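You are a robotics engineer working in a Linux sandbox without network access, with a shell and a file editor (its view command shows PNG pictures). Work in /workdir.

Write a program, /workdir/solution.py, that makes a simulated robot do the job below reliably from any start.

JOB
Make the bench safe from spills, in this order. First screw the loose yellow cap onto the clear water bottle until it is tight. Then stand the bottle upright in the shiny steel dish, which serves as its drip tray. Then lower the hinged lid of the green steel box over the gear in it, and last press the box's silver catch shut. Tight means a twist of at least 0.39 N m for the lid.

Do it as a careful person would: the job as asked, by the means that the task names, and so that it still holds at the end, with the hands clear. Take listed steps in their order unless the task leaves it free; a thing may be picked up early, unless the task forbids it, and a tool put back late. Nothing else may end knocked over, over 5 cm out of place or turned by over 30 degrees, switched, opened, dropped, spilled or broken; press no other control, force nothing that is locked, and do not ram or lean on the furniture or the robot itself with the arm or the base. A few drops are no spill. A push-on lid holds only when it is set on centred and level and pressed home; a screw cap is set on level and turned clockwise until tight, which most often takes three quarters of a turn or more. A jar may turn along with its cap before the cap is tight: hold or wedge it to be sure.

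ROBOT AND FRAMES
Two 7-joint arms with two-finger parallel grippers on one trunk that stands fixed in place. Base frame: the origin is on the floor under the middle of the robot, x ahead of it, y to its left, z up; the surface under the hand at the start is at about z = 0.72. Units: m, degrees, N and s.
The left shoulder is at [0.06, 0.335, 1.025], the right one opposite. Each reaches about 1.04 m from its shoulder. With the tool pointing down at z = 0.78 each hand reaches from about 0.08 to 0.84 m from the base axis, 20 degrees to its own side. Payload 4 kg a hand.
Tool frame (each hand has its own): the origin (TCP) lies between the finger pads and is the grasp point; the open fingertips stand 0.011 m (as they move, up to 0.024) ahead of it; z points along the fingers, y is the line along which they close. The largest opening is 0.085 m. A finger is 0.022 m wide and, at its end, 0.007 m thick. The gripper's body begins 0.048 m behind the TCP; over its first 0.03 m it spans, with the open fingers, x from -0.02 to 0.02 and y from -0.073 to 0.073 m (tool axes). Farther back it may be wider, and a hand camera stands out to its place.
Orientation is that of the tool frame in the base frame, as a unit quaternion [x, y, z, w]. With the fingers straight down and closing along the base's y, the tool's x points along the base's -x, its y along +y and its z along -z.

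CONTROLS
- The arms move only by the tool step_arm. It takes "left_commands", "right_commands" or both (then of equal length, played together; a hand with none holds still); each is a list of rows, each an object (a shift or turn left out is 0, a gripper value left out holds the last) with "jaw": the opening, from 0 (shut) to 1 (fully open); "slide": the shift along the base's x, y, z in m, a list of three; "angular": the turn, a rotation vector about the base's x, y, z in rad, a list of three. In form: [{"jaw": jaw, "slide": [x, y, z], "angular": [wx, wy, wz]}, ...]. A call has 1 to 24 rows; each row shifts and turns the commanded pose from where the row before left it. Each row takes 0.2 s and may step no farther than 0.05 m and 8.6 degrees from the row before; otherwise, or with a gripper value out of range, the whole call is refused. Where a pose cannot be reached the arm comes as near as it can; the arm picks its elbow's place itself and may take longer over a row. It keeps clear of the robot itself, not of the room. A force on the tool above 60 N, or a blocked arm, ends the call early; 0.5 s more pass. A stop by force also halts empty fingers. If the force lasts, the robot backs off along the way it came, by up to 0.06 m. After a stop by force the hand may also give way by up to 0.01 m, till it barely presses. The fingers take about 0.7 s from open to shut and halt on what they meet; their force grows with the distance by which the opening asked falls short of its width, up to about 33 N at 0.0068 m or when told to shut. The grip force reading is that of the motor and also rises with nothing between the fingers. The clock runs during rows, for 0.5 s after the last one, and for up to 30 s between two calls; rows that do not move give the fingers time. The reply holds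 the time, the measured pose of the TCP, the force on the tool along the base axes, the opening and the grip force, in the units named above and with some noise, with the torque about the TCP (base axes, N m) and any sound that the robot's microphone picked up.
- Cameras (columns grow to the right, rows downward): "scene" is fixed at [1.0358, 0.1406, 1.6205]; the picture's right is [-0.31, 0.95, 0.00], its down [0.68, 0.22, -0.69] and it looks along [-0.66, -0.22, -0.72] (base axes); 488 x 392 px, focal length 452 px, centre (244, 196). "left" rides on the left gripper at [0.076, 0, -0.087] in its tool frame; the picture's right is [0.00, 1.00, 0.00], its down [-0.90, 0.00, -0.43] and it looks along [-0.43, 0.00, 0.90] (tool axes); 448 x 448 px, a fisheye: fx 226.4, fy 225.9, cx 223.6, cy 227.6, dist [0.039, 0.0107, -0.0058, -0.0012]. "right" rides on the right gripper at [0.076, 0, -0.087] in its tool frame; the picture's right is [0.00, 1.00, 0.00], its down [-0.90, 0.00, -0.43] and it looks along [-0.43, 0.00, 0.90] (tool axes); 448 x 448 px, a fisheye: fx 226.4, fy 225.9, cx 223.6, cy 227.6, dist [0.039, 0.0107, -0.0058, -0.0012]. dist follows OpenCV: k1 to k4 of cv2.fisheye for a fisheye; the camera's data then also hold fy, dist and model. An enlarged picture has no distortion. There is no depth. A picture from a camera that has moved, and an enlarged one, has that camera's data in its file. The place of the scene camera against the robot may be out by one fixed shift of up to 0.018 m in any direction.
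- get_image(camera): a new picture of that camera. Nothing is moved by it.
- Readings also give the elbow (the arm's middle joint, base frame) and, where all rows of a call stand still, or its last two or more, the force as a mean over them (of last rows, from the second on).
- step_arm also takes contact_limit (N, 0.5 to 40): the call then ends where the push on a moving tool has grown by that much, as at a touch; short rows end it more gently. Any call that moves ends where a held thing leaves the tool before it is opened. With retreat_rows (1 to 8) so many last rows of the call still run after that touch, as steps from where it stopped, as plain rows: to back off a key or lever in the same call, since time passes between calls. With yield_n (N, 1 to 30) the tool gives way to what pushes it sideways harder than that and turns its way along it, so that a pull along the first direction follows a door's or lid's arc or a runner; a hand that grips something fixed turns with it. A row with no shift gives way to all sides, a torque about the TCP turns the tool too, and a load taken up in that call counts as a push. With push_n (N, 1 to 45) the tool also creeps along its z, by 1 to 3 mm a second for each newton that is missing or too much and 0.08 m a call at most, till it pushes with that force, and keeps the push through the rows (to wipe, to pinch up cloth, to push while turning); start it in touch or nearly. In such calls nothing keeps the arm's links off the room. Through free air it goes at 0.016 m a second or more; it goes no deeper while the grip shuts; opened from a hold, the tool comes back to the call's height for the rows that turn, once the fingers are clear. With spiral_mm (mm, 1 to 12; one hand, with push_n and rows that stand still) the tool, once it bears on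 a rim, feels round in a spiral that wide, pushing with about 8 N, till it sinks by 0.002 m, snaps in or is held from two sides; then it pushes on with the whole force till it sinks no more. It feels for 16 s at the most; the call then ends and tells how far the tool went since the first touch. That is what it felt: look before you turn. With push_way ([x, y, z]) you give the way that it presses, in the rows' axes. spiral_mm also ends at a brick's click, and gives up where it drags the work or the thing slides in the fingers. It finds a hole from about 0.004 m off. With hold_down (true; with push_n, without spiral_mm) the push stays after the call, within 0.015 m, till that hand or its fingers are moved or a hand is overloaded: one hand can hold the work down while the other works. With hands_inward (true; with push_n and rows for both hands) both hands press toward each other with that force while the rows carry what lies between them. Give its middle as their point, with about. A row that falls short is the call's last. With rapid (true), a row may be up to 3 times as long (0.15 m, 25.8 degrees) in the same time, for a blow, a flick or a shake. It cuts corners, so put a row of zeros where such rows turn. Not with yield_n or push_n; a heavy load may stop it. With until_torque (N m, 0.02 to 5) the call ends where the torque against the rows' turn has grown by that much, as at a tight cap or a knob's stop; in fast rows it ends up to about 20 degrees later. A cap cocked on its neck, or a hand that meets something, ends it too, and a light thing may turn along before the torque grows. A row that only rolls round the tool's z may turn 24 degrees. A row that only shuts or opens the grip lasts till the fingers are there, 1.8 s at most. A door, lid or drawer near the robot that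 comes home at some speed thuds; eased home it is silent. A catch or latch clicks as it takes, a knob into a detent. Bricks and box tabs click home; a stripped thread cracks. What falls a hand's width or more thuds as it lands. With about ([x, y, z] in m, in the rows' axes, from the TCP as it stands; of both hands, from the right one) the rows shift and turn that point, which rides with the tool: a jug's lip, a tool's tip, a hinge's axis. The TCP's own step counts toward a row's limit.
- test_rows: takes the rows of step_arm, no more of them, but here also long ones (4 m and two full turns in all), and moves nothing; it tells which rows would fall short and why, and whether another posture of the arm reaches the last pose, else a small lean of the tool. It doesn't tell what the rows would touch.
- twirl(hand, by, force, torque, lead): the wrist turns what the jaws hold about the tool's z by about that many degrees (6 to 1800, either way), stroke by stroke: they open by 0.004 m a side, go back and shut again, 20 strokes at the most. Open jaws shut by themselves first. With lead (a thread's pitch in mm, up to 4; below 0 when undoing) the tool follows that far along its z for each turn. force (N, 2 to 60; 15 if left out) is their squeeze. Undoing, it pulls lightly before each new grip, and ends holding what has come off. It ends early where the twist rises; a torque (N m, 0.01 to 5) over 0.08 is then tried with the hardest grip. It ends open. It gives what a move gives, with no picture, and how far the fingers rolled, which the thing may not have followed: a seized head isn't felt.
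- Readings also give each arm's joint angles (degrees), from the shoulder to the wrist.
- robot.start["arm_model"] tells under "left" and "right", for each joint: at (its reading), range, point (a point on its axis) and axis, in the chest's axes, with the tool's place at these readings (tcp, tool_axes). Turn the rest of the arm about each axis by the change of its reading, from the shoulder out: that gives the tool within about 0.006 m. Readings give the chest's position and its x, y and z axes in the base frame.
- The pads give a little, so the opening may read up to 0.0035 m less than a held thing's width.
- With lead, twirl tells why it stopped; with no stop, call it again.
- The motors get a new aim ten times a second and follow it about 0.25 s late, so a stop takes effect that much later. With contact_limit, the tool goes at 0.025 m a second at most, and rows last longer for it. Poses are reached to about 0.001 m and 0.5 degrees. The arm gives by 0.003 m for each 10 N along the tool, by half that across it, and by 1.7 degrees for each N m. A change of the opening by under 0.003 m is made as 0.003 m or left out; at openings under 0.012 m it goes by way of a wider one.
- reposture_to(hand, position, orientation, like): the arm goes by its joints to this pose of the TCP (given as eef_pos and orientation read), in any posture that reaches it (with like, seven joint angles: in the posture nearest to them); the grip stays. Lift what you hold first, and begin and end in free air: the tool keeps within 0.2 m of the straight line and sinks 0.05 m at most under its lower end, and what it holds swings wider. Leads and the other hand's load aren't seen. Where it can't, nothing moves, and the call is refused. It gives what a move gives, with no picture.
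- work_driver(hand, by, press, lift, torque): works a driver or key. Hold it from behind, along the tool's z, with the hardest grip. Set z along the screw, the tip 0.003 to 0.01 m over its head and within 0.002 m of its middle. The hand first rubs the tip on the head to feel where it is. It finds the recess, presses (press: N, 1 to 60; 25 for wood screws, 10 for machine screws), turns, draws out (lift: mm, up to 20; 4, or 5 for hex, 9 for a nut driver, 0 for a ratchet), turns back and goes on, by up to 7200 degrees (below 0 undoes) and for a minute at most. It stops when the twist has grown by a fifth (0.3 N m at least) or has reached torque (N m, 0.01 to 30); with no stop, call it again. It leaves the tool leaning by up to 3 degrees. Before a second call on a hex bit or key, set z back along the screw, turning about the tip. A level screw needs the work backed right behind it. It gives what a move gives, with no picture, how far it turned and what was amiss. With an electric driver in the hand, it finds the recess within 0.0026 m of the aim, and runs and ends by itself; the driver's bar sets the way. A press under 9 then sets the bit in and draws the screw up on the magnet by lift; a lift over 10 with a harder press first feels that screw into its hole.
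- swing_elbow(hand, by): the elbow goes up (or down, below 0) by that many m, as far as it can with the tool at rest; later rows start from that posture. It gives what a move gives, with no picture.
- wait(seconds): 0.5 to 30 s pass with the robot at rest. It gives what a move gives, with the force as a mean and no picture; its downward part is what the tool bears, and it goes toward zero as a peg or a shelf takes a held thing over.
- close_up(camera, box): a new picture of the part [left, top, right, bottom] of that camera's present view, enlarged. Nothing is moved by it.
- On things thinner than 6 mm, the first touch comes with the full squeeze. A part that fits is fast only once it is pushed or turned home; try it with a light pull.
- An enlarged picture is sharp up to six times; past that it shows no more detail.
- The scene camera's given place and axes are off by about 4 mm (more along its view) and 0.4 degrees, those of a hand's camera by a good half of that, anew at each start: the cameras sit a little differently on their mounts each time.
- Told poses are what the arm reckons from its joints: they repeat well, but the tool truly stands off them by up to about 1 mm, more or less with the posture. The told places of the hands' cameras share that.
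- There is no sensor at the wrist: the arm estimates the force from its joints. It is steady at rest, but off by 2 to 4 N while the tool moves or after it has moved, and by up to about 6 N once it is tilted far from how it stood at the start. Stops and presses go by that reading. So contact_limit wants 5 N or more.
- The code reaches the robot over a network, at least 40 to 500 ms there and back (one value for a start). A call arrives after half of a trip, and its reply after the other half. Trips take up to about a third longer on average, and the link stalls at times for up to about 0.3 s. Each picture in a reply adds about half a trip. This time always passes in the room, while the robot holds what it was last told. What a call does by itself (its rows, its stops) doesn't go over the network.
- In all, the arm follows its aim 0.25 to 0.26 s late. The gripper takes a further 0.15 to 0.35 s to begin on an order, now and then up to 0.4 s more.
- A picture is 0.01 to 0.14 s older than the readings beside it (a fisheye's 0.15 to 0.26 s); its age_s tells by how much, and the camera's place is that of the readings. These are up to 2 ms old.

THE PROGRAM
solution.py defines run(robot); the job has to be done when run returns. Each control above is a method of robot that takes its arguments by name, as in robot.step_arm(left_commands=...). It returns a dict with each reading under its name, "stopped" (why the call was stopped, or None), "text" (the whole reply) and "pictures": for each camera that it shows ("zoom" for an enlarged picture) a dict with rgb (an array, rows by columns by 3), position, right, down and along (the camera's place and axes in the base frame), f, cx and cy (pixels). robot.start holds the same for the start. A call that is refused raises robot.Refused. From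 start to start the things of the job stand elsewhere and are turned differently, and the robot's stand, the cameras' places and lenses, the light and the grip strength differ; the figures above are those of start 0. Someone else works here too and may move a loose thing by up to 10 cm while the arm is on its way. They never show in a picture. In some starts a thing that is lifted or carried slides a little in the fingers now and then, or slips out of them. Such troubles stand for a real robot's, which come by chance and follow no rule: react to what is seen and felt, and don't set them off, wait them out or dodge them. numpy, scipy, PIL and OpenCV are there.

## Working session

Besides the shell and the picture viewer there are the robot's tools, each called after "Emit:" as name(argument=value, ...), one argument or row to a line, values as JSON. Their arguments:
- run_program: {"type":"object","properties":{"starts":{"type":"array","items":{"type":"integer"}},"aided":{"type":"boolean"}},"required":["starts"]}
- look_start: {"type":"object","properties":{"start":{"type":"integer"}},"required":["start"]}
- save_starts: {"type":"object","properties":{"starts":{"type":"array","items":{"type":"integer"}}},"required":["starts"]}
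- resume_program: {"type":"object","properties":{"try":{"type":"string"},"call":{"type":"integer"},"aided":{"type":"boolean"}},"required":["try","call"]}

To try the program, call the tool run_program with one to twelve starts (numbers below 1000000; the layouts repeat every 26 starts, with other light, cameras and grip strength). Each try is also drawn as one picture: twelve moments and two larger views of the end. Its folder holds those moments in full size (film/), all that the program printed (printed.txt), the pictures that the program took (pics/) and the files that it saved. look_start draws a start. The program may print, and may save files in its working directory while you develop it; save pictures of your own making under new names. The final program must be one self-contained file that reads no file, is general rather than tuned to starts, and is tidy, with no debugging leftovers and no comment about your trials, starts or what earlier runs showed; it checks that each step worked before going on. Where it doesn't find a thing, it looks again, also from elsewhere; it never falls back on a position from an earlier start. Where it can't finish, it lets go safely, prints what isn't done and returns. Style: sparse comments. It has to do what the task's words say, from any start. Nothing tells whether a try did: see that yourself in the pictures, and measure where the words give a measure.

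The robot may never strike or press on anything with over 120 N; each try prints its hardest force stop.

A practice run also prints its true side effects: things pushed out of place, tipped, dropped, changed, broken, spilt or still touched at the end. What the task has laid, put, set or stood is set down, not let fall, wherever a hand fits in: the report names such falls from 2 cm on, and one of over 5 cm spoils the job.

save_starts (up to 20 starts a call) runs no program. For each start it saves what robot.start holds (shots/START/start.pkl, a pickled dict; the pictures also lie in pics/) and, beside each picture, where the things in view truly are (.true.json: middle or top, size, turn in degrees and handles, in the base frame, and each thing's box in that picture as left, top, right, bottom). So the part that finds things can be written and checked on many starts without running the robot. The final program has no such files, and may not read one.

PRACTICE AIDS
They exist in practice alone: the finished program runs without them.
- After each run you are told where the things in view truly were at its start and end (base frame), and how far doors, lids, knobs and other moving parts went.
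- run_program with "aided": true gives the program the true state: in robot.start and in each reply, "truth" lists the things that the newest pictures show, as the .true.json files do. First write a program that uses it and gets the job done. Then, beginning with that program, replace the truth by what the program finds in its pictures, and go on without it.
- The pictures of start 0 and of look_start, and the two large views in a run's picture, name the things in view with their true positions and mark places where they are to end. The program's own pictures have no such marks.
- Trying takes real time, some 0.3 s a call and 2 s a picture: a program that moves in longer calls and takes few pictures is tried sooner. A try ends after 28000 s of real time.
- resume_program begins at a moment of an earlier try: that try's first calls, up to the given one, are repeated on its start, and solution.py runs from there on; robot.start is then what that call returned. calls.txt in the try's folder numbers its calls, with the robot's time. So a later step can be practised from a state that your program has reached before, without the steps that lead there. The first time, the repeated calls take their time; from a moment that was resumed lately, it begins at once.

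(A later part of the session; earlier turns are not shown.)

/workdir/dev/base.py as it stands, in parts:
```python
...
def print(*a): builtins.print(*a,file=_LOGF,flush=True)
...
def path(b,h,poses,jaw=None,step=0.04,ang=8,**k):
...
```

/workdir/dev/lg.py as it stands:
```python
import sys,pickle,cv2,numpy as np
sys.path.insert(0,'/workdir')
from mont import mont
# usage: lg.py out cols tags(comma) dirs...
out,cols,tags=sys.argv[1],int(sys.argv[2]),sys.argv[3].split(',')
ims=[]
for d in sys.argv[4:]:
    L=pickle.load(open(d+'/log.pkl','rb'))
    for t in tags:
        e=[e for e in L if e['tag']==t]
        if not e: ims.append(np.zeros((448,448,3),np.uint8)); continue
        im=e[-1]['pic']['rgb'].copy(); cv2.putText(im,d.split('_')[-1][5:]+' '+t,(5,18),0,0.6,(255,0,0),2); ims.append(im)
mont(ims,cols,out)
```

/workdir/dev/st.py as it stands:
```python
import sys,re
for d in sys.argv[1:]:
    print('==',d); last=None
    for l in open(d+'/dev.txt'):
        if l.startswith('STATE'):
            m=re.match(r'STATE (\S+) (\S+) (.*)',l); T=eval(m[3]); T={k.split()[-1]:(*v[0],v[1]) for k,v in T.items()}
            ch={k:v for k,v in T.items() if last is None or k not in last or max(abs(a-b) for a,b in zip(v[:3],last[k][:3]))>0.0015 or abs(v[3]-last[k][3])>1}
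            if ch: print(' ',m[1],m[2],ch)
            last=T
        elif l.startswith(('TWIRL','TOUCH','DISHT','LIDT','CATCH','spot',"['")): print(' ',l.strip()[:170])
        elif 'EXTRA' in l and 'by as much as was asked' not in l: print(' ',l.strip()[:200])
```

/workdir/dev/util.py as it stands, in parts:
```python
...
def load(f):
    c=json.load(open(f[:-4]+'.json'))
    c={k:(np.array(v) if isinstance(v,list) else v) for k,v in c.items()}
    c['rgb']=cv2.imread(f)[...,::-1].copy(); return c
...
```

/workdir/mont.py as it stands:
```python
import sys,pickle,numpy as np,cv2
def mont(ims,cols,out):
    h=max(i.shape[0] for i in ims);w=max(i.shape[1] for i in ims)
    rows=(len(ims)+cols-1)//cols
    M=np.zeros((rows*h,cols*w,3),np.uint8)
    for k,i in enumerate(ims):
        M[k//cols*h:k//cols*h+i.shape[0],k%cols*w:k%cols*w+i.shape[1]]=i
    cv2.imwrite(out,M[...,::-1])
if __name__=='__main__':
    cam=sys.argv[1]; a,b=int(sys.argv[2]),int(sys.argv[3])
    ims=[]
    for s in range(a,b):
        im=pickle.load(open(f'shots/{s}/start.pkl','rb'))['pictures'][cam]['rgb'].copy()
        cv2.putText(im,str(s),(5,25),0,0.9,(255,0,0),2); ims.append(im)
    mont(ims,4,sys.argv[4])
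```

Emit:
run_program(
  starts=[2,3,4,5,6,7,9,10],
  aided=true,
)

```text
start 2: the program ran to its end; ended at 265 s after 130 calls; force stops 0; side effects: none; picture: runs/017_start2/film.png
truly, at the start (base frame, m): water bottle middle [0.726, -0.188, 0.826], turned 59.0 degrees; steel parts dish middle [0.499, -0.224, 0.741], turned -4.0 degrees; battery box lid middle [0.596, 0.301, 0.87], turned to 105.0 degrees (shut 0.0, open 105.0); battery box catch middle [0.403, 0.296, 0.799], turned to 90.0 degrees (shut 0.0, open 90.0); kitchen scale middle [0.43, -0.55, 0.729], turned -90.0 degrees; kitchen scale tare button middle [0.344, -0.605, 0.739], slid to -0.0 (shut 0.0, open 0.002); pliers middle [0.617, -0.582, 0.728], turned -85.0 degrees; green steel battery box middle [0.484, 0.3, 0.757], turned -90.0 degrees; cross screwdriver middle [0.705, -0.53, 0.735], turned -92.0 degrees; power bank middle [0.492, 0.24, 0.731], turned -90.0 degrees; hex key middle [0.65, -0.43, 0.722], turned 0.0 degrees; black dual charger middle [0.488, 0.35, 0.739], turned -90.0 degrees; nut driver middle [0.75, -0.535, 0.735], turned -87.0 degrees
truly, at the end (base frame, m): water bottle middle [0.499, -0.226, 0.84], turned 110.0 degrees; steel parts dish middle [0.499, -0.224, 0.741], turned -4.0 degrees; battery box lid middle [0.489, 0.302, 0.792], turned to -0.0 degrees (shut 0.0, open 105.0); battery box catch middle [0.407, 0.301, 0.799], turned to 2.8 degrees (shut 0.0, open 90.0); lid middle [0.499, -0.226, 0.944], turned 11.0 degrees; green steel battery box middle [0.484, 0.301, 0.757], turned -90.0 degrees; hex key middle [0.65, -0.43, 0.722], turned 0.0 degrees; kitchen scale middle [0.43, -0.55, 0.729], turned -90.0 degrees; blue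 flight battery middle [0.651, 0.278, 0.733], turned 3.0 degrees; sponge middle [0.635, 0.4, 0.736]; green flight battery middle [0.651, 0.212, 0.733], turned -2.0 degrees; pliers middle [0.617, -0.582, 0.728], turned -85.0 degrees; cross screwdriver middle [0.705, -0.53, 0.735], turned -92.0 degrees; mug middle [0.635, 0.51, 0.767], turned 30.0 degrees; orange flight battery middle [0.651, 0.148, 0.733], turned 1.0 degrees; grey wash bowl middle [0.813, -0.335, 0.747], turned -90.0 degrees
truly, parts that move: battery box lid turns from 0 (shut) to 105 (open) degrees: 105 at the start, -0 to 105 on the way, -0 at the end; battery box catch turns from 0 (shut) to 90 (open) degrees: 90 at the start, -0 to 90 on the way, 2.8 at the end; kitchen scale tare button slides from 0 (shut) to 2 (open) mm: -0 at the start, -0 to -0 on the way, -0 at the end; dual charger current roller turns from 0 (shut) to 360 (open) degrees: -0 at the start, -0 to -0 on the way, -0 at the end; dual charger start key slides from 0 (shut) to 2 (open) mm: -0 at the start, -0 to -0 on the way, -0 at the end; dual charger store key slides from 0 (shut) to 2 (open) mm: -0 at the start, -0 to -0 on the way, -0 at the end; power station switch turns from -18 (shut) to 18 (open) degrees: -18 at the start, -18 to -18 on the way, -18 at the end; dual charger left socket slides from 0 (shut) to 0 (open) mm: -0 at the start, -0 to -0 on the way, -0 at the end

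start 3: the program ran to its end; ended at 214 s after 130 calls; force stops 0; side effects: none; picture: runs/017_start3/film.png
truly, at the start (base frame, m): water bottle middle [0.456, -0.281, 0.826], turned 85.0 degrees; steel parts dish middle [0.601, -0.328, 0.741], turned -101.0 degrees; battery box lid middle [0.595, 0.251, 0.87], turned to 105.0 degrees (shut 0.0, open 105.0); battery box catch middle [0.403, 0.246, 0.799], turned to 90.0 degrees (shut 0.0, open 90.0); green steel battery box middle [0.484, 0.25, 0.757], turned -90.0 degrees; lid middle [0.47, 0.0, 0.726], turned -90.0 degrees; black dual charger middle [0.488, 0.3, 0.739], turned -90.0 degrees; power bank middle [0.492, 0.19, 0.731], turned -90.0 degrees
truly, at the end (base frame, m): water bottle middle [0.601, -0.327, 0.84], turned 52.0 degrees; steel parts dish middle [0.601, -0.328, 0.741], turned -101.0 degrees; battery box lid middle [0.489, 0.252, 0.792], turned to -0.0 degrees (shut 0.0, open 105.0); battery box catch middle [0.408, 0.251, 0.799], turned to -0.0 degrees (shut 0.0, open 90.0); lid middle [0.601, -0.327, 0.944], turned -54.0 degrees; green steel battery box middle [0.485, 0.251, 0.757], turned -90.0 degrees; hex key middle [0.65, -0.48, 0.722], turned 0.0 degrees; cross screwdriver middle [0.705, -0.58, 0.735], turned -92.0 degrees; kitchen scale middle [0.43, -0.6, 0.729], turned -90.0 degrees; grey wash bowl middle [0.813, -0.385, 0.747], turned -90.0 degrees; blue flight battery middle [0.651, 0.229, 0.733], turned 3.0 degrees; nut driver middle [0.75, -0.585, 0.735], turned -87.0 degrees; sponge middle [0.635, 0.35, 0.736]; green flight battery middle [0.651, 0.163, 0.733], turned -2.0 degrees; mug middle [0.635, 0.46, 0.767], turned 30.0 degrees; orange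 flight battery middle [0.651, 0.098, 0.733], turned 1.0 degrees
truly, parts that move: battery box lid turns from 0 (shut) to 105 (open) degrees: 105 at the start, -0 to 105 on the way, -0 at the end; battery box catch turns from 0 (shut) to 90 (open) degrees: 90 at the start, -0 to 90 on the way, -0 at the end; dual charger current roller turns from 0 (shut) to 360 (open) degrees: -0 at the start, -0 to -0 on the way, -0 at the end; dual charger start key slides from 0 (shut) to 2 (open) mm: -0 at the start, -0 to -0 on the way, -0 at the end; kitchen scale tare button slides from 0 (shut) to 2 (open) mm: -0 at the start, -0 to -0 on the way, -0 at the end; dual charger store key slides from 0 (shut) to 2 (open) mm: -0 at the start, -0 to -0 on the way, -0 at the end; power station switch turns from -18 (shut) to 18 (open) degrees: -18 at the start, -18 to -18 on the way, -18 at the end; dual charger left socket slides from 0 (shut) to 0 (open) mm: -0 at the start, -0 to -0 on the way, -0 at the end

start 4: the program ran to its end; ended at 307 s after 135 calls; force stops 0; side effects: none; picture: runs/017_start4/film.png
truly, at the start (base frame, m): water bottle middle [0.408, -0.063, 0.826], turned 135.0 degrees; steel parts dish middle [0.485, -0.232, 0.741], turned 141.0 degrees; battery box lid middle [0.546, 0.301, 0.87], turned to 105.0 degrees (shut 0.0, open 105.0); battery box catch middle [0.353, 0.296, 0.799], turned to 90.0 degrees (shut 0.0, open 90.0); lid middle [0.42, 0.05, 0.726], turned -90.0 degrees; black dual charger middle [0.438, 0.35, 0.739], turned -90.0 degrees; green steel battery box middle [0.434, 0.3, 0.757], turned -90.0 degrees; power bank middle [0.442, 0.24, 0.731], turned -90.0 degrees; mug middle [0.585, 0.51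, 0.767], turned 30.0 degrees; sponge middle [0.585, 0.4, 0.736]; purple flight battery middle [0.601, 0.082, 0.733], turned -4.0 degrees; blue flight battery middle [0.601, 0.278, 0.733], turned 3.0 degrees
truly, at the end (base frame, m): water bottle middle [0.485, -0.232, 0.84], turned 115.0 degrees; steel parts dish middle [0.485, -0.232, 0.741], turned 141.0 degrees; battery box lid middle [0.439, 0.303, 0.792], turned to -0.0 degrees (shut 0.0, open 105.0); battery box catch middle [0.357, 0.302, 0.799], turned to -0.0 degrees (shut 0.0, open 90.0); lid middle [0.485, -0.232, 0.944], turned 117.0 degrees; green steel battery box middle [0.434, 0.302, 0.757], turned -90.0 degrees; hex key middle [0.6, -0.43, 0.722], turned 0.0 degrees; cross screwdriver middle [0.655, -0.53, 0.735], turned -92.0 degrees; blue flight battery middle [0.601, 0.278, 0.733], turned 3.0 degrees; kitchen scale middle [0.38, -0.55, 0.729], turned -90.0 degrees; grey wash bowl middle [0.763, -0.335, 0.747], turned -90.0 degrees; pliers middle [0.567, -0.582, 0.728], turned -85.0 degrees; sponge middle [0.585, 0.4, 0.736]; green flight battery middle [0.601, 0.212, 0.733], turned -2.0 degrees; mug middle [0.585, 0.51, 0.767], turned 30.0 degrees; nut driver middle [0.7, -0.535, 0.735], turned -87.0 degrees
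truly, parts that move: battery box lid turns from 0 (shut) to 105 (open) degrees: 105 at the start, -0 to 105 on the way, -0 at the end; battery box catch turns from 0 (shut) to 90 (open) degrees: 90 at the start, -0 to 90 on the way, -0 at the end; dual charger current roller turns from 0 (shut) to 360 (open) degrees: -0 at the start, -0 to -0 on the way, -0 at the end; dual charger start key slides from 0 (shut) to 2 (open) mm: -0 at the start, -0 to -0 on the way, -0 at the end; dual charger store key slides from 0 (shut) to 2 (open) mm: -0 at the start, -0 to -0 on the way, -0 at the end; power station switch turns from -18 (shut) to 18 (open) degrees: -18 at the start, -18 to -18 on the way, -18 at the end; dual charger left socket slides from 0 (shut) to 0 (open) mm: -0 at the start, -0 to -0 on the way, -0 at the end

start 5: the program ran to its end; ended at 210 s after 132 calls; force stops 0; side effects: none; picture: runs/017_start5/film.png
truly, at the start (base frame, m): water bottle middle [0.465, -0.222, 0.826], turned 19.0 degrees; steel parts dish middle [0.46, -0.386, 0.741], turned -141.0 degrees; battery box lid middle [0.546, 0.201, 0.87], turned to 105.0 degrees (shut 0.0, open 105.0); battery box catch middle [0.353, 0.196, 0.799], turned to 90.0 degrees (shut 0.0, open 90.0); lid middle [0.42, -0.05, 0.726], turned -90.0 degrees
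truly, at the end (base frame, m): water bottle middle [0.459, -0.385, 0.84], turned 1.0 degrees; steel parts dish middle [0.46, -0.386, 0.741], turned -141.0 degrees; battery box lid middle [0.439, 0.202, 0.792], turned to -0.0 degrees (shut 0.0, open 105.0); battery box catch middle [0.358, 0.202, 0.799], turned to -0.0 degrees (shut 0.0, open 90.0); lid middle [0.459, -0.385, 0.944], turned 101.0 degrees; green steel battery box middle [0.435, 0.201, 0.757], turned -90.0 degrees; kitchen scale middle [0.38, -0.65, 0.729], turned -90.0 degrees; hex key middle [0.6, -0.53, 0.722], turned 0.0 degrees; pliers middle [0.567, -0.682, 0.728], turned -85.0 degrees; cross screwdriver middle [0.655, -0.63, 0.735], turned -92.0 degrees; blue flight battery middle [0.601, 0.178, 0.733], turned 3.0 degrees; sponge middle [0.585, 0.3, 0.736]; green flight battery middle [0.601, 0.112, 0.733], turned -2.0 degrees; mug middle [0.585, 0.41, 0.767], turned 30.0 degrees; orange flight battery middle [0.601, 0.048, 0.733], turned 1.0 degrees; grey wash bowl middle [0.763, -0.435, 0.747], turned -90.0 degrees
truly, parts that move: battery box lid turns from 0 (shut) to 105 (open) degrees: 105 at the start, -0 to 105 on the way, -0 at the end; battery box catch turns from 0 (shut) to 90 (open) degrees: 90 at the start, -0 to 90 on the way, -0 at the end; dual charger current roller turns from 0 (shut) to 360 (open) degrees: -0 at the start, -0 to -0 on the way, -0 at the end; dual charger start key slides from 0 (shut) to 2 (open) mm: -0 at the start, -0 to -0 on the way, -0 at the end; dual charger store key slides from 0 (shut) to 2 (open) mm: -0 at the start, -0 to -0 on the way, -0 at the end; dual charger power inlet slides from 0 (shut) to 0 (open) mm: -0 at the start, -0 to -0 on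 the way, -0 at the end; power station switch turns from -18 (shut) to 18 (open) degrees: -18 at the start, -18 to -18 on the way, -18 at the end; dual charger left socket slides from 0 (shut) to 0 (open) mm: -0 at the start, -0 to -0 on the way, -0 at the end

start 6: the program ran to its end; ended at 255 s after 130 calls; force stops 0; side effects: none; picture: runs/017_start6/film.png
truly, at the start (base frame, m): water bottle middle [0.751, -0.117, 0.826], turned 138.0 degrees; steel parts dish middle [0.57, -0.314, 0.741], turned -58.0 degrees; battery box lid middle [0.646, 0.251, 0.87], turned to 105.0 degrees (shut 0.0, open 105.0); battery box catch middle [0.453, 0.246, 0.799], turned to 90.0 degrees (shut 0.0, open 90.0); kitchen scale tare button middle [0.394, -0.655, 0.739], slid to -0.0 (shut 0.0, open 0.002); kitchen scale middle [0.48, -0.6, 0.729], turned -90.0 degrees; dual charger current roller middle [0.552, 0.262, 0.754], turned to -0.0 degrees (shut 0.0, open 360.0); green steel battery box middle [0.534, 0.25, 0.757], turned -90.0 degrees; black dual charger middle [0.538, 0.3, 0.739], turned -90.0 degrees; pliers middle [0.667, -0.632, 0.728], turned -85.0 degrees; power bank middle [0.542, 0.19, 0.731], turned -90.0 degrees; sponge middle [0.685, 0.35, 0.736]; mug middle [0.685, 0.46, 0.767], turned 30.0 degrees; hex key middle [0.7, -0.48, 0.722], turned 0.0 degrees; blue flight battery middle [0.701, 0.228, 0.733], turned 3.0 degrees
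truly, at the end (base frame, m): water bottle middle [0.571, -0.315, 0.84], turned 160.0 degrees; steel parts dish middle [0.57, -0.314, 0.741], turned -58.0 degrees; battery box lid middle [0.539, 0.251, 0.792], turned to -0.0 degrees (shut 0.0, open 105.0); battery box catch middle [0.457, 0.25, 0.799], turned to -0.0 degrees (shut 0.0, open 90.0); lid middle [0.571, -0.315, 0.944], turned 150.0 degrees; green steel battery box middle [0.534, 0.25, 0.757], turned -90.0 degrees; hex key middle [0.7, -0.48, 0.722], turned 0.0 degrees; kitchen scale middle [0.48, -0.6, 0.729], turned -90.0 degrees; pliers middle [0.667, -0.632, 0.728], turned -85.0 degrees; blue flight battery middle [0.701, 0.228, 0.733], turned 3.0 degrees; sponge middle [0.685, 0.35, 0.736]; cross screwdriver middle [0.755, -0.58, 0.735], turned -92.0 degrees; green flight battery middle [0.701, 0.162, 0.733], turned -2.0 degrees; mug middle [0.685, 0.46, 0.767], turned 30.0 degrees; orange flight battery middle [0.701, 0.098, 0.733], turned 1.0 degrees; nut driver middle [0.8, -0.585, 0.735], turned -87.0 degrees
truly, parts that move: battery box lid turns from 0 (shut) to 105 (open) degrees: 105 at the start, -0 to 105 on the way, -0 at the end; battery box catch turns from 0 (shut) to 90 (open) degrees: 90 at the start, -0 to 90 on the way, -0 at the end; kitchen scale tare button slides from 0 (shut) to 2 (open) mm: -0 at the start, -0 to -0 on the way, -0 at the end; dual charger current roller turns from 0 (shut) to 360 (open) degrees: -0 at the start, -0 to -0 on the way, -0 at the end; battery checker socket slides from 0 (shut) to 0 (open) mm: -0 at the start, -0 to -0 on the way, -0 at the end; dual charger store key slides from 0 (shut) to 2 (open) mm: -0 at the start, -0 to -0 on the way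, -0 at the end; dual charger start key slides from 0 (shut) to 2 (open) mm: -0 at the start, -0 to -0 on the way, -0 at the end; dual charger power inlet slides from 0 (shut) to 0 (open) mm: -0 at the start, -0 to -0 on the way, -0 at the end

start 7: the program ran to its end; ended at 273 s after 132 calls; force stops 0; side effects: none; picture: runs/017_start7/film.png
truly, at the start (base frame, m): water bottle middle [0.557, -0.086, 0.826], turned -86.0 degrees; steel parts dish middle [0.429, -0.244, 0.741], turned -42.0 degrees; battery box lid middle [0.596, 0.251, 0.87], turned to 105.0 degrees (shut 0.0, open 105.0); battery box catch middle [0.403, 0.246, 0.799], turned to 90.0 degrees (shut 0.0, open 90.0); lid middle [0.47, 0.0, 0.726], turned -90.0 degrees; green steel battery box middle [0.484, 0.25, 0.757], turned -90.0 degrees; black dual charger middle [0.488, 0.3, 0.739], turned -90.0 degrees; power bank middle [0.492, 0.19, 0.731], turned -90.0 degrees; purple flight battery middle [0.651, 0.032, 0.733], turned -4.0 degrees; orange flight battery middle [0.651, 0.098, 0.733], turned 1.0 degrees
truly, at the end (base frame, m): water bottle middle [0.428, -0.243, 0.84], turned -63.0 degrees; steel parts dish middle [0.429, -0.244, 0.741], turned -42.0 degrees; battery box lid middle [0.489, 0.251, 0.792], turned to -0.0 degrees (shut 0.0, open 105.0); battery box catch middle [0.407, 0.251, 0.799], turned to -0.0 degrees (shut 0.0, open 90.0); lid middle [0.428, -0.243, 0.944], turned 147.0 degrees; green steel battery box middle [0.484, 0.25, 0.757], turned -90.0 degrees; blue flight battery middle [0.651, 0.228, 0.733], turned 3.0 degrees; sponge middle [0.635, 0.35, 0.736]; green flight battery middle [0.651, 0.162, 0.733], turned -2.0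 degrees; mug middle [0.635, 0.46, 0.767], turned 30.0 degrees; orange flight battery middle [0.651, 0.098, 0.733], turned 1.0 degrees; purple flight battery middle [0.651, 0.032, 0.733], turned -4.0 degrees
truly, parts that move: battery box lid turns from 0 (shut) to 105 (open) degrees: 105 at the start, -0 to 105 on the way, -0 at the end; battery box catch turns from 0 (shut) to 90 (open) degrees: 90 at the start, -0 to 90 on the way, -0 at the end; dual charger current roller turns from 0 (shut) to 360 (open) degrees: -0 at the start, -0 to -0 on the way, -0 at the end; dual charger start key slides from 0 (shut) to 2 (open) mm: -0 at the start, -0 to -0 on the way, -0 at the end; dual charger store key slides from 0 (shut) to 2 (open) mm: -0 at the start, -0 to -0 on the way, -0 at the end; dual charger power inlet slides from 0 (shut) to 0 (open) mm: -0 at the start, -0 to -0 on the way, -0 at the end; power station switch turns from -18 (shut) to 18 (open) degrees: -18 at the start, -18 to -18 on the way, -18 at the end; dual charger left socket slides from 0 (shut) to 0 (open) mm: -0 at the start, -0 to -0 on the way, -0 at the end

start 9: the program ran to its end; ended at 229 s after 130 calls; force stops 0; side effects: none; picture: runs/017_start9/film.png
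truly, at the start (base frame, m): water bottle middle [0.683, -0.015, 0.826], turned -68.0 degrees; steel parts dish middle [0.466, -0.253, 0.741], turned 174.0 degrees; battery box lid middle [0.596, 0.301, 0.87], turned to 105.0 degrees (shut 0.0, open 105.0); battery box catch middle [0.403, 0.296, 0.799], turned to 90.0 degrees (shut 0.0, open 90.0); kitchen scale tare button middle [0.344, -0.605, 0.739], slid to -0.0 (shut 0.0, open 0.002); kitchen scale middle [0.43, -0.55, 0.729], turned -90.0 degrees; black dual charger middle [0.488, 0.35, 0.739], turned -90.0 degrees; green steel battery box middle [0.484, 0.3, 0.757], turned -90.0 degrees
truly, at the end (base frame, m): water bottle middle [0.466, -0.253, 0.84], turned -31.0 degrees; steel parts dish middle [0.466, -0.253, 0.741], turned 174.0 degrees; battery box lid middle [0.489, 0.302, 0.792], turned to -0.0 degrees (shut 0.0, open 105.0); battery box catch middle [0.408, 0.301, 0.799], turned to -0.0 degrees (shut 0.0, open 90.0); lid middle [0.466, -0.253, 0.944], turned 20.0 degrees; green steel battery box middle [0.484, 0.301, 0.757], turned -90.0 degrees; blue flight battery middle [0.651, 0.278, 0.733], turned 3.0 degrees; sponge middle [0.635, 0.4, 0.736]; green flight battery middle [0.651, 0.212, 0.733], turned -2.0 degrees; mug middle [0.635, 0.51, 0.767], turned 30.0 degrees; orange flight battery middle [0.651, 0.148, 0.733], turned 1.0 degrees
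truly, parts that move: battery box lid turns from 0 (shut) to 105 (open) degrees: 105 at the start, -0 to 105 on the way, -0 at the end; battery box catch turns from 0 (shut) to 90 (open) degrees: 90 at the start, -0 to 90 on the way, -0 at the end; kitchen scale tare button slides from 0 (shut) to 2 (open) mm: -0 at the start, -0 to -0 on the way, -0 at the end; dual charger current roller turns from 0 (shut) to 360 (open) degrees: -0 at the start, -0 to -0 on the way, -0 at the end; dual charger start key slides from 0 (shut) to 2 (open) mm: -0 at the start, -0 to -0 on the way, -0 at the end; dual charger store key slides from 0 (shut) to 2 (open) mm: -0 at the start, -0 to -0 on the way, -0 at the end; battery checker socket slides from 0 (shut) to 0 (open) mm: -0 at the start, -0 to -0 on the way, -0 at the end; power station switch turns from -18 (shut) to 18 (open) degrees: -18 at the start, -18 to -18 on the way, -18 at the end

start 10: the program ran to its end; ended at 231 s after 130 calls; force stops 0; side effects: none; picture: runs/017_start10/film.png
truly, at the start (base frame, m): water bottle middle [0.563, -0.283, 0.826], turned 44.0 degrees; steel parts dish middle [0.803, -0.193, 0.741], turned 93.0 degrees; battery box lid middle [0.646, 0.251, 0.87], turned to 105.0 degrees (shut 0.0, open 105.0); battery box catch middle [0.453, 0.246, 0.799], turned to 90.0 degrees (shut 0.0, open 90.0); dual charger current roller middle [0.552, 0.262, 0.754], turned to -0.0 degrees (shut 0.0, open 360.0); green steel battery box middle [0.534, 0.25, 0.757], turned -90.0 degrees; black dual charger middle [0.538, 0.3, 0.739], turned -90.0 degrees; power bank middle [0.542, 0.19, 0.731], turned -90.0 degrees; lid middle [0.52, 0.0, 0.726], turned -90.0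 degrees
truly, at the end (base frame, m): water bottle middle [0.802, -0.192, 0.84], turned 10.0 degrees; steel parts dish middle [0.803, -0.193, 0.741], turned 93.0 degrees; battery box lid middle [0.539, 0.252, 0.792], turned to -0.0 degrees (shut 0.0, open 105.0); battery box catch middle [0.458, 0.252, 0.799], turned to -0.0 degrees (shut 0.0, open 90.0); lid middle [0.802, -0.192, 0.944], turned 156.0 degrees; green steel battery box middle [0.534, 0.251, 0.757], turned -90.0 degrees; grey wash bowl middle [0.863, -0.385, 0.747], turned -90.0 degrees; red spare stub antenna middle [0.923, -0.155, 0.729], turned 169.0 degrees; hex key middle [0.7, -0.48, 0.722], turned 0.0 degrees; blue flight battery middle [0.701, 0.228, 0.733], turned 3.0 degrees; red spare stub antenna middle [0.935, -0.108, 0.729], turned -166.0 degrees; sponge middle [0.685, 0.35, 0.736]; green flight battery middle [0.701, 0.162, 0.733], turned -2.0 degrees; pink left-hand push-on propeller middle [0.975, -0.16, 0.725], turned -90.0 degrees; black small parts box middle [0.975, -0.136, 0.732], turned -90.0 degrees; mug middle [0.685, 0.46, 0.767], turned 30.0 degrees
truly, parts that move: battery box lid turns from 0 (shut) to 105 (open) degrees: 105 at the start, -0 to 105 on the way, -0 at the end; battery box catch turns from 0 (shut) to 90 (open) degrees: 90 at the start, -0 to 90 on the way, -0 at the end; dual charger current roller turns from 0 (shut) to 360 (open) degrees: -0 at the start, -0 to -0 on the way, -0 at the end; kitchen scale tare button slides from 0 (shut) to 2 (open) mm: -0 at the start, -0 to -0 on the way, -0 at the end; dual charger store key slides from 0 (shut) to 2 (open) mm: -0 at the start, -0 to -0 on the way, -0 at the end; dual charger start key slides from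 0 (shut) to 2 (open) mm: -0 at the start, -0 to -0 on the way, -0 at the end; dual charger right socket slides from 0 (shut) to 0 (open) mm: -0 at the start, -0 to -0 on the way, -0 at the end; power station switch turns from -18 (shut) to 18 (open) degrees: -18 at the start, -18 to -18 on the way, -18 at the end
```

```bash
cd /workdir && python3 dev/st.py runs/017_start* | grep -v "^  \(survey\|near\|over\|spot\|TOUCH 0.740\|LIDTOUCH 0.817\|CATCH -0\|set\|tight\|dish2\)" | cut -c1-130
```

```text
== runs/017_start10
  carried 40.3 {'bottle': (0.443, -0.16, 0.838, 0)}
  seat 89.0 {'lid': (0.443, -0.159, 0.933, 0)}
  TWIRL 131.6 ['fingers rolled: 258.0', 'strokes: 4', 'stopped: the twist at the wrist rose to the torque asked for'] the twist at
  dish1 145.7 {'bottle': (0.733, -0.266, 0.886, 0), 'lid': (0.733, -0.265, 0.989, 0)}
  DISHTOUCH 0.01429999999999998
  dish3 154.3 {'bottle': (0.802, -0.192, 0.84, 0), 'lid': (0.802, -0.192, 0.944, 0)}
== runs/017_start2
  carried 62.6 {'bottle': (0.565, -0.04, 0.838, 0)}
  seat 113.2 {'lid': (0.564, -0.041, 0.933, 0)}
  TWIRL 157.1 ['fingers rolled: 264.0', 'strokes: 4', 'stopped: the twist at the wrist rose to the torque asked for'] the twist at
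  dish1 171.2 {'bottle': (0.513, -0.324, 0.886, 0), 'lid': (0.513, -0.324, 0.99, 0)}
  DISHTOUCH 0.013799999999999923
  dish3 180.8 {'bottle': (0.499, -0.225, 0.841, 0), 'lid': (0.499, -0.225, 0.944, 0)}
  CATCH 2.8
== runs/017_start3
  carried 40.3 {'bottle': (0.403, -0.189, 0.838, 0)}
  TOUCH 0.7399
  seat 80.8 {'lid': (0.404, -0.19, 0.933, 0)}
  TWIRL 123.0 ['fingers rolled: 258.0', 'strokes: 4', 'stopped: the twist at the wrist rose to the torque asked for'] the twist at
  dish1 135.5 {'bottle': (0.563, -0.421, 0.886, 0), 'lid': (0.564, -0.422, 0.989, 0)}
  DISHTOUCH 0.01430000000000009
  dish3 142.9 {'bottle': (0.601, -0.328, 0.841, 0), 'lid': (0.601, -0.329, 0.944, 0)}
  placed 149.0 {'lid': (0.601, -0.327, 0.944, 0)}
  LIDTOUCH 0.8167
== runs/017_start4
  carried 62.3 {'bottle': (0.404, -0.08, 0.837, 0)}
  seat 127.2 {'lid': (0.404, -0.079, 0.939, 1)}
  ['the left tool went since the first touch: [-0.0003, -0.004, 0.0]']
  seat 146.6 {'bottle': (0.403, -0.082, 0.827, 1), 'lid': (0.403, -0.083, 0.933, 0)}
  rest 150.4 {'bottle': (0.403, -0.079, 0.827, 0), 'lid': (0.404, -0.08, 0.933, 0)}
  TWIRL 192.2 ['fingers rolled: 253.0', 'strokes: 4', 'stopped: the twist at the wrist rose to the torque asked for'] the twist at
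  dish1 206.4 {'bottle': (0.503, -0.329, 0.887, 0), 'lid': (0.502, -0.329, 0.99, 0)}
  DISHTOUCH 0.01419999999999999
  dish3 216.7 {'bottle': (0.485, -0.231, 0.841, 0), 'lid': (0.484, -0.231, 0.944, 0)}
  end 303.4 {'box': (0.434, 0.302, 0.757, 0)}
== runs/017_start5
  carried 34.0 {'bottle': (0.413, -0.179, 0.839, 1)}
  seat 81.9 {'lid': (0.414, -0.18, 0.933, 0)}
  TWIRL 123.2 ['fingers rolled: 258.0', 'strokes: 4', 'stopped: the twist at the wrist rose to the torque asked for'] the twist at
  dish1 134.6 {'bottle': (0.454, -0.485, 0.886, 0), 'lid': (0.454, -0.485, 0.99, 0)}
  DISHTOUCH 0.013900000000000023
  dish3 141.4 {'bottle': (0.46, -0.386, 0.841, 0), 'lid': (0.46, -0.386, 0.944, 0)}
  EXTRA ['heard: thud']
== runs/017_start6
  carried 57.3 {'bottle': (0.485, -0.13, 0.839, 0)}
  seat 109.1 {'lid': (0.484, -0.13, 0.933, 0)}
  TWIRL 151.6 ['fingers rolled: 249.0', 'strokes: 4', 'stopped: the twist at the wrist rose to the torque asked for'] the twist at
  dish1 164.5 {'bottle': (0.544, -0.41, 0.887, 0), 'lid': (0.544, -0.41, 0.99, 0)}
  DISHTOUCH 0.013800000000000034
  dish3 172.6 {'bottle': (0.57, -0.315, 0.841, 0), 'lid': (0.57, -0.315, 0.944, 0)}
== runs/017_start7
  carried 48.2 {'bottle': (0.485, -0.129, 0.839, 0)}
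  TOUCH 0.7411
  seat 115.0 {'lid': (0.484, -0.129, 0.933, 0)}
  TWIRL 160.8 ['fingers rolled: 249.0', 'strokes: 4', 'stopped: the twist at the wrist rose to the torque asked for'] the twist at
  dish1 175.7 {'bottle': (0.468, -0.335, 0.887, 0), 'lid': (0.468, -0.335, 0.99, 0)}
  DISHTOUCH 0.014100000000000001
  dish3 185.9 {'bottle': (0.429, -0.243, 0.841, 0), 'lid': (0.429, -0.243, 0.944, 0)}
== runs/017_start9
  carried 56.0 {'bottle': (0.564, -0.04, 0.827, 0)}
  seat 96.0 {'lid': (0.564, -0.041, 0.933, 0)}
  TWIRL 137.6 ['fingers rolled: 264.0', 'strokes: 4', 'stopped: the twist at the wrist rose to the torque asked for'] the twist at
  dish1 150.4 {'bottle': (0.489, -0.35, 0.887, 0), 'lid': (0.489, -0.35, 0.99, 0)}
  DISHTOUCH 0.014100000000000001
  dish3 157.6 {'bottle': (0.466, -0.253, 0.84, 0), 'lid': (0.466, -0.253, 0.944, 0)}
```

```bash
cd /workdir && python3 dev/lg.py pics/a.png 4 ring0,ring0_zoom,cap2,cap2_zoom,capheld_zoom,over_zoom,near,near_zoom,seat_zoom,rest_zoom,tight_zoom,catch1_zoom runs/017_start4
```

```text
(no output)
```

View /workdir/pics/a.png

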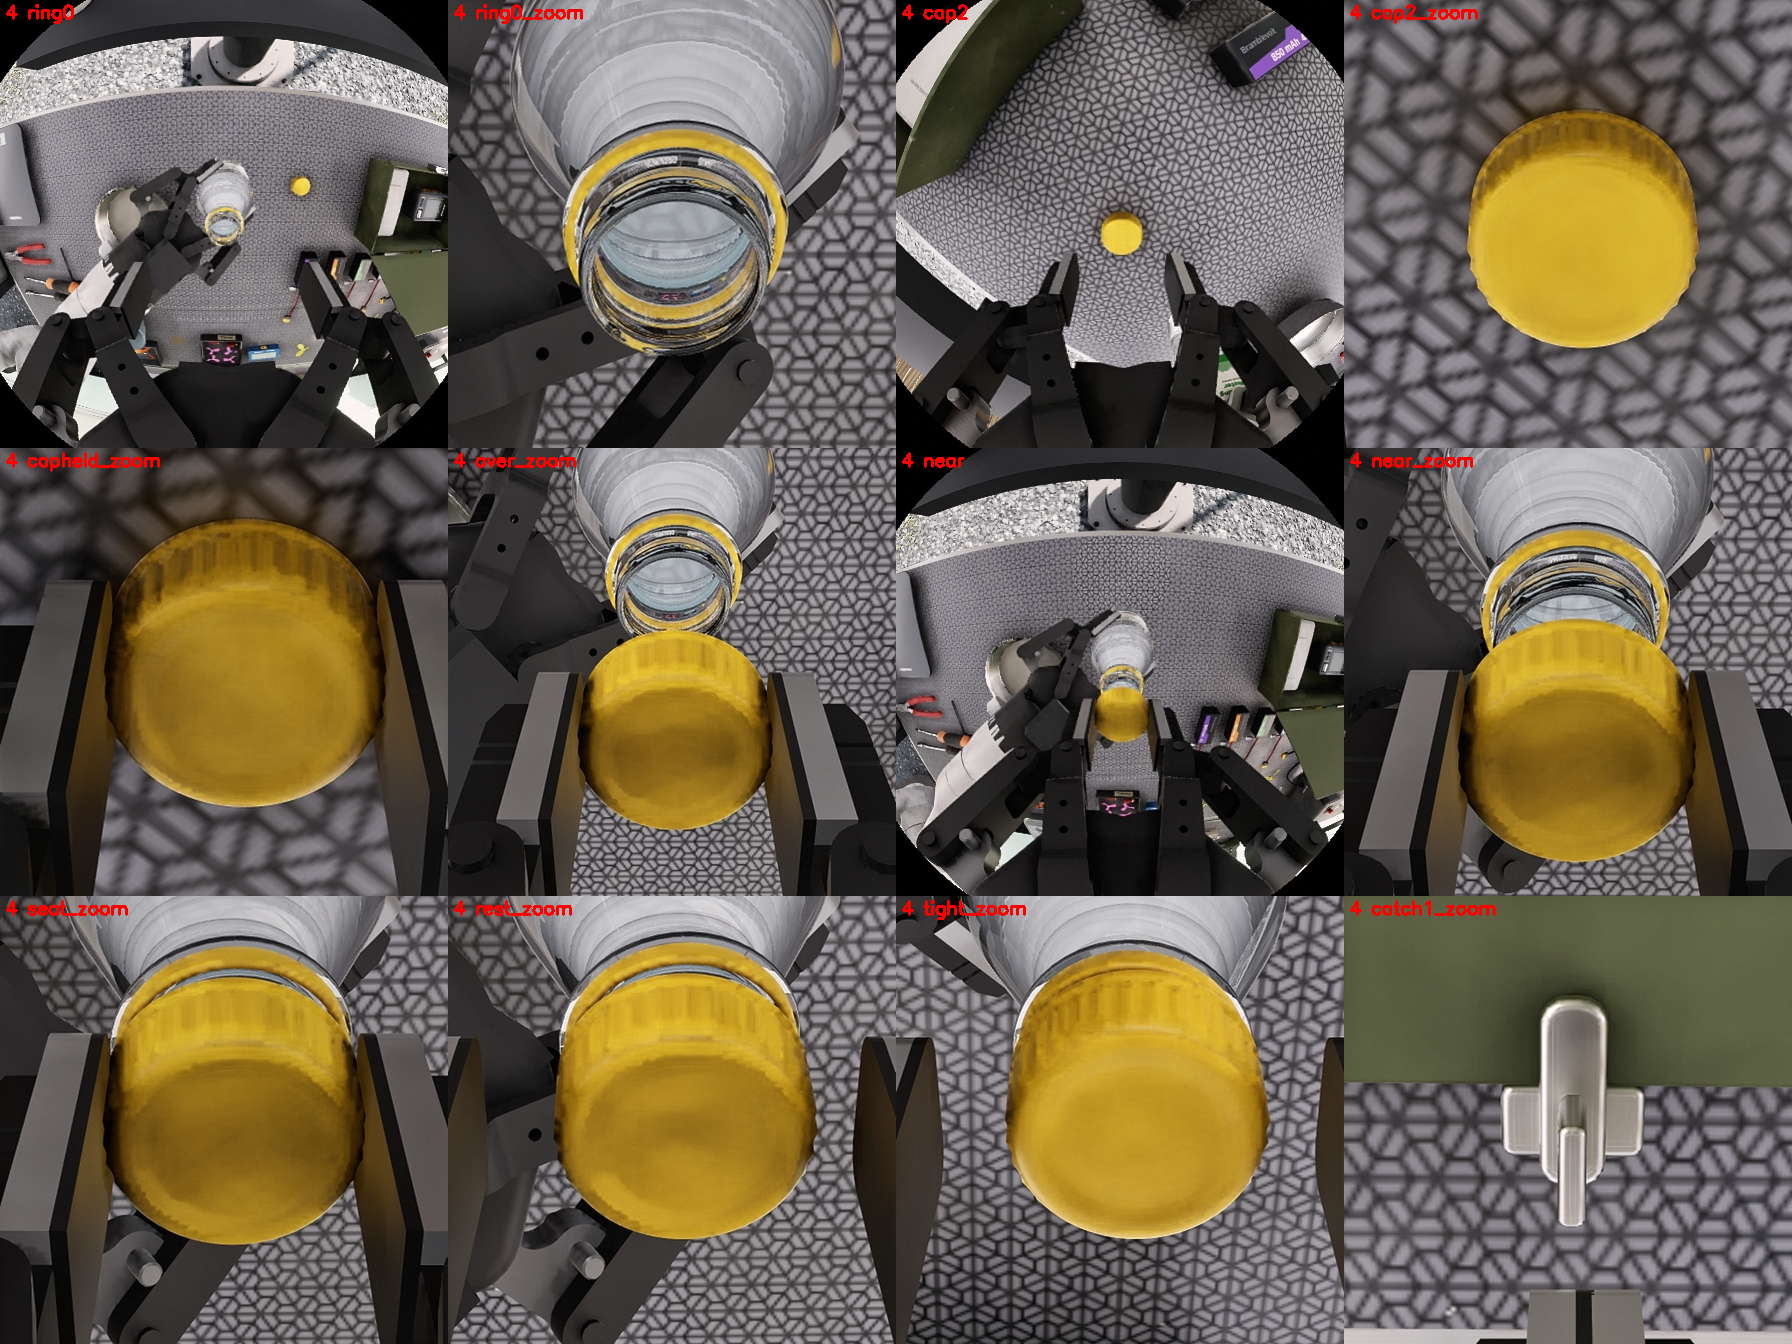

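```bash
cd /workdir && python3 dev/lg.py pics/a.png 4 surveyA runs/017_start* && python3 - <<'E'
import pickle,sys
sys.path.insert(0,'dev')
L=pickle.load(open('runs/017_start4/log.pkl','rb'))
T=L[-1]['truth']
for k in ['grey wash bowl','steel parts dish','water bottle','battery box lid','green steel battery box','battery box catch']: print({a:b for a,b in T[k].items() if a not in('box','boxes')})
print({k:v for k,v in L[0]['pic'].items() if k!='rgb'}); print({k:v for k,v in [e for e in L if 'zoom' in e['tag']][0]['pic'].items() if k!='rgb'})
print([e['tag'] for e in L if 'zoom' not in e['tag']])
E
```

```text
{'name': 'grey wash bowl', 'centre': [0.763, -0.335, 0.747], 'size': [0.14, 0.136, 0.053], 'yaw': -90.0, 'tilt': 0, 'foot_top_z': [0.72, 0.773]}
{'name': 'steel parts dish', 'centre': [0.485, -0.232, 0.741], 'size': [0.15, 0.146, 0.042], 'yaw': 141.0, 'tilt': 0, 'foot_top_z': [0.72, 0.762]}
{'name': 'water bottle', 'centre': [0.485, -0.232, 0.84], 'size': [0.064, 0.064, 0.213], 'yaw': 115.0, 'tilt': 0, 'foot_top_z': [0.734, 0.947]}
{'name': 'battery box lid', 'centre': [0.439, 0.303, 0.792], 'handles': [[0.351, 0.364, 0.792]], 'moves': 'turns', 'axis': [0.01, 1.0, 0.0], 'pivot': [0.522, 0.301, 0.79], 'now': -0.0, 'shut_open': [0.0, 105.0]}
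{'name': 'green steel battery box', 'centre': [0.434, 0.302, 0.757], 'size': [0.236, 0.172, 0.074], 'yaw': -90.0, 'tilt': 0, 'foot_top_z': [0.72, 0.793]}
{'name': 'battery box catch', 'centre': [0.357, 0.302, 0.799], 'handles': [[0.353, 0.302, 0.805]], 'moves': 'turns', 'axis': [0.0, 0.0, -1.0], 'pivot': [0.353, 0.302, 0.794], 'now': -0.0, 'shut_open': [0.0, 90.0]}
{'position': array([0.3921, 0.2337, 1.1922]), 'right': array([-0.1791,  0.9839, -0.0019]), 'down': array([0.8037, 0.1474, 0.5765]), 'along': array([ 0.5676,  0.1016, -0.8171]), 'f': 226.4, 'cx': 223.6, 'cy': 227.6, 'fy': 225.9, 'dist': array([ 0.039 ,  0.0107, -0.0058, -0.0012]), 'model': 'fisheye', 'age_s': 0.183}
{'position': array([ 0.505 , -0.1411,  1.1876]), 'right': array([ 0.0026,  1.    , -0.0025]), 'down': array([ 7.734e-01, -4.000e-04,  6.339e-01]), 'along': array([ 0.6339, -0.0036, -0.7734]), 'f': 494.0, 'cx': -31.4, 'cy': 820.4, 'age_s': 0.249}
['surveyD', 'surveyA', 'surveyC', 'surveyB', 'pre1', 'watch', 'pre2', 'held', 'carried', 'set', 'ring180', 'ring0', 'cap1', 'cap2', 'capheld', 'over', 'near', 'near', 'seat', 'seat', 'rest', 'tight', 'tight2', 'dishL1', 'dish1', 'dishL2', 'dish2', 'dish3', 'placed', 'placed2', 'placedL', 'box0', 'boxopen90', 'boxopen270', 'tab', 'arc', 'arc', 'boxshut270', 'boxshut90', 'catch0', 'catch1']
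```

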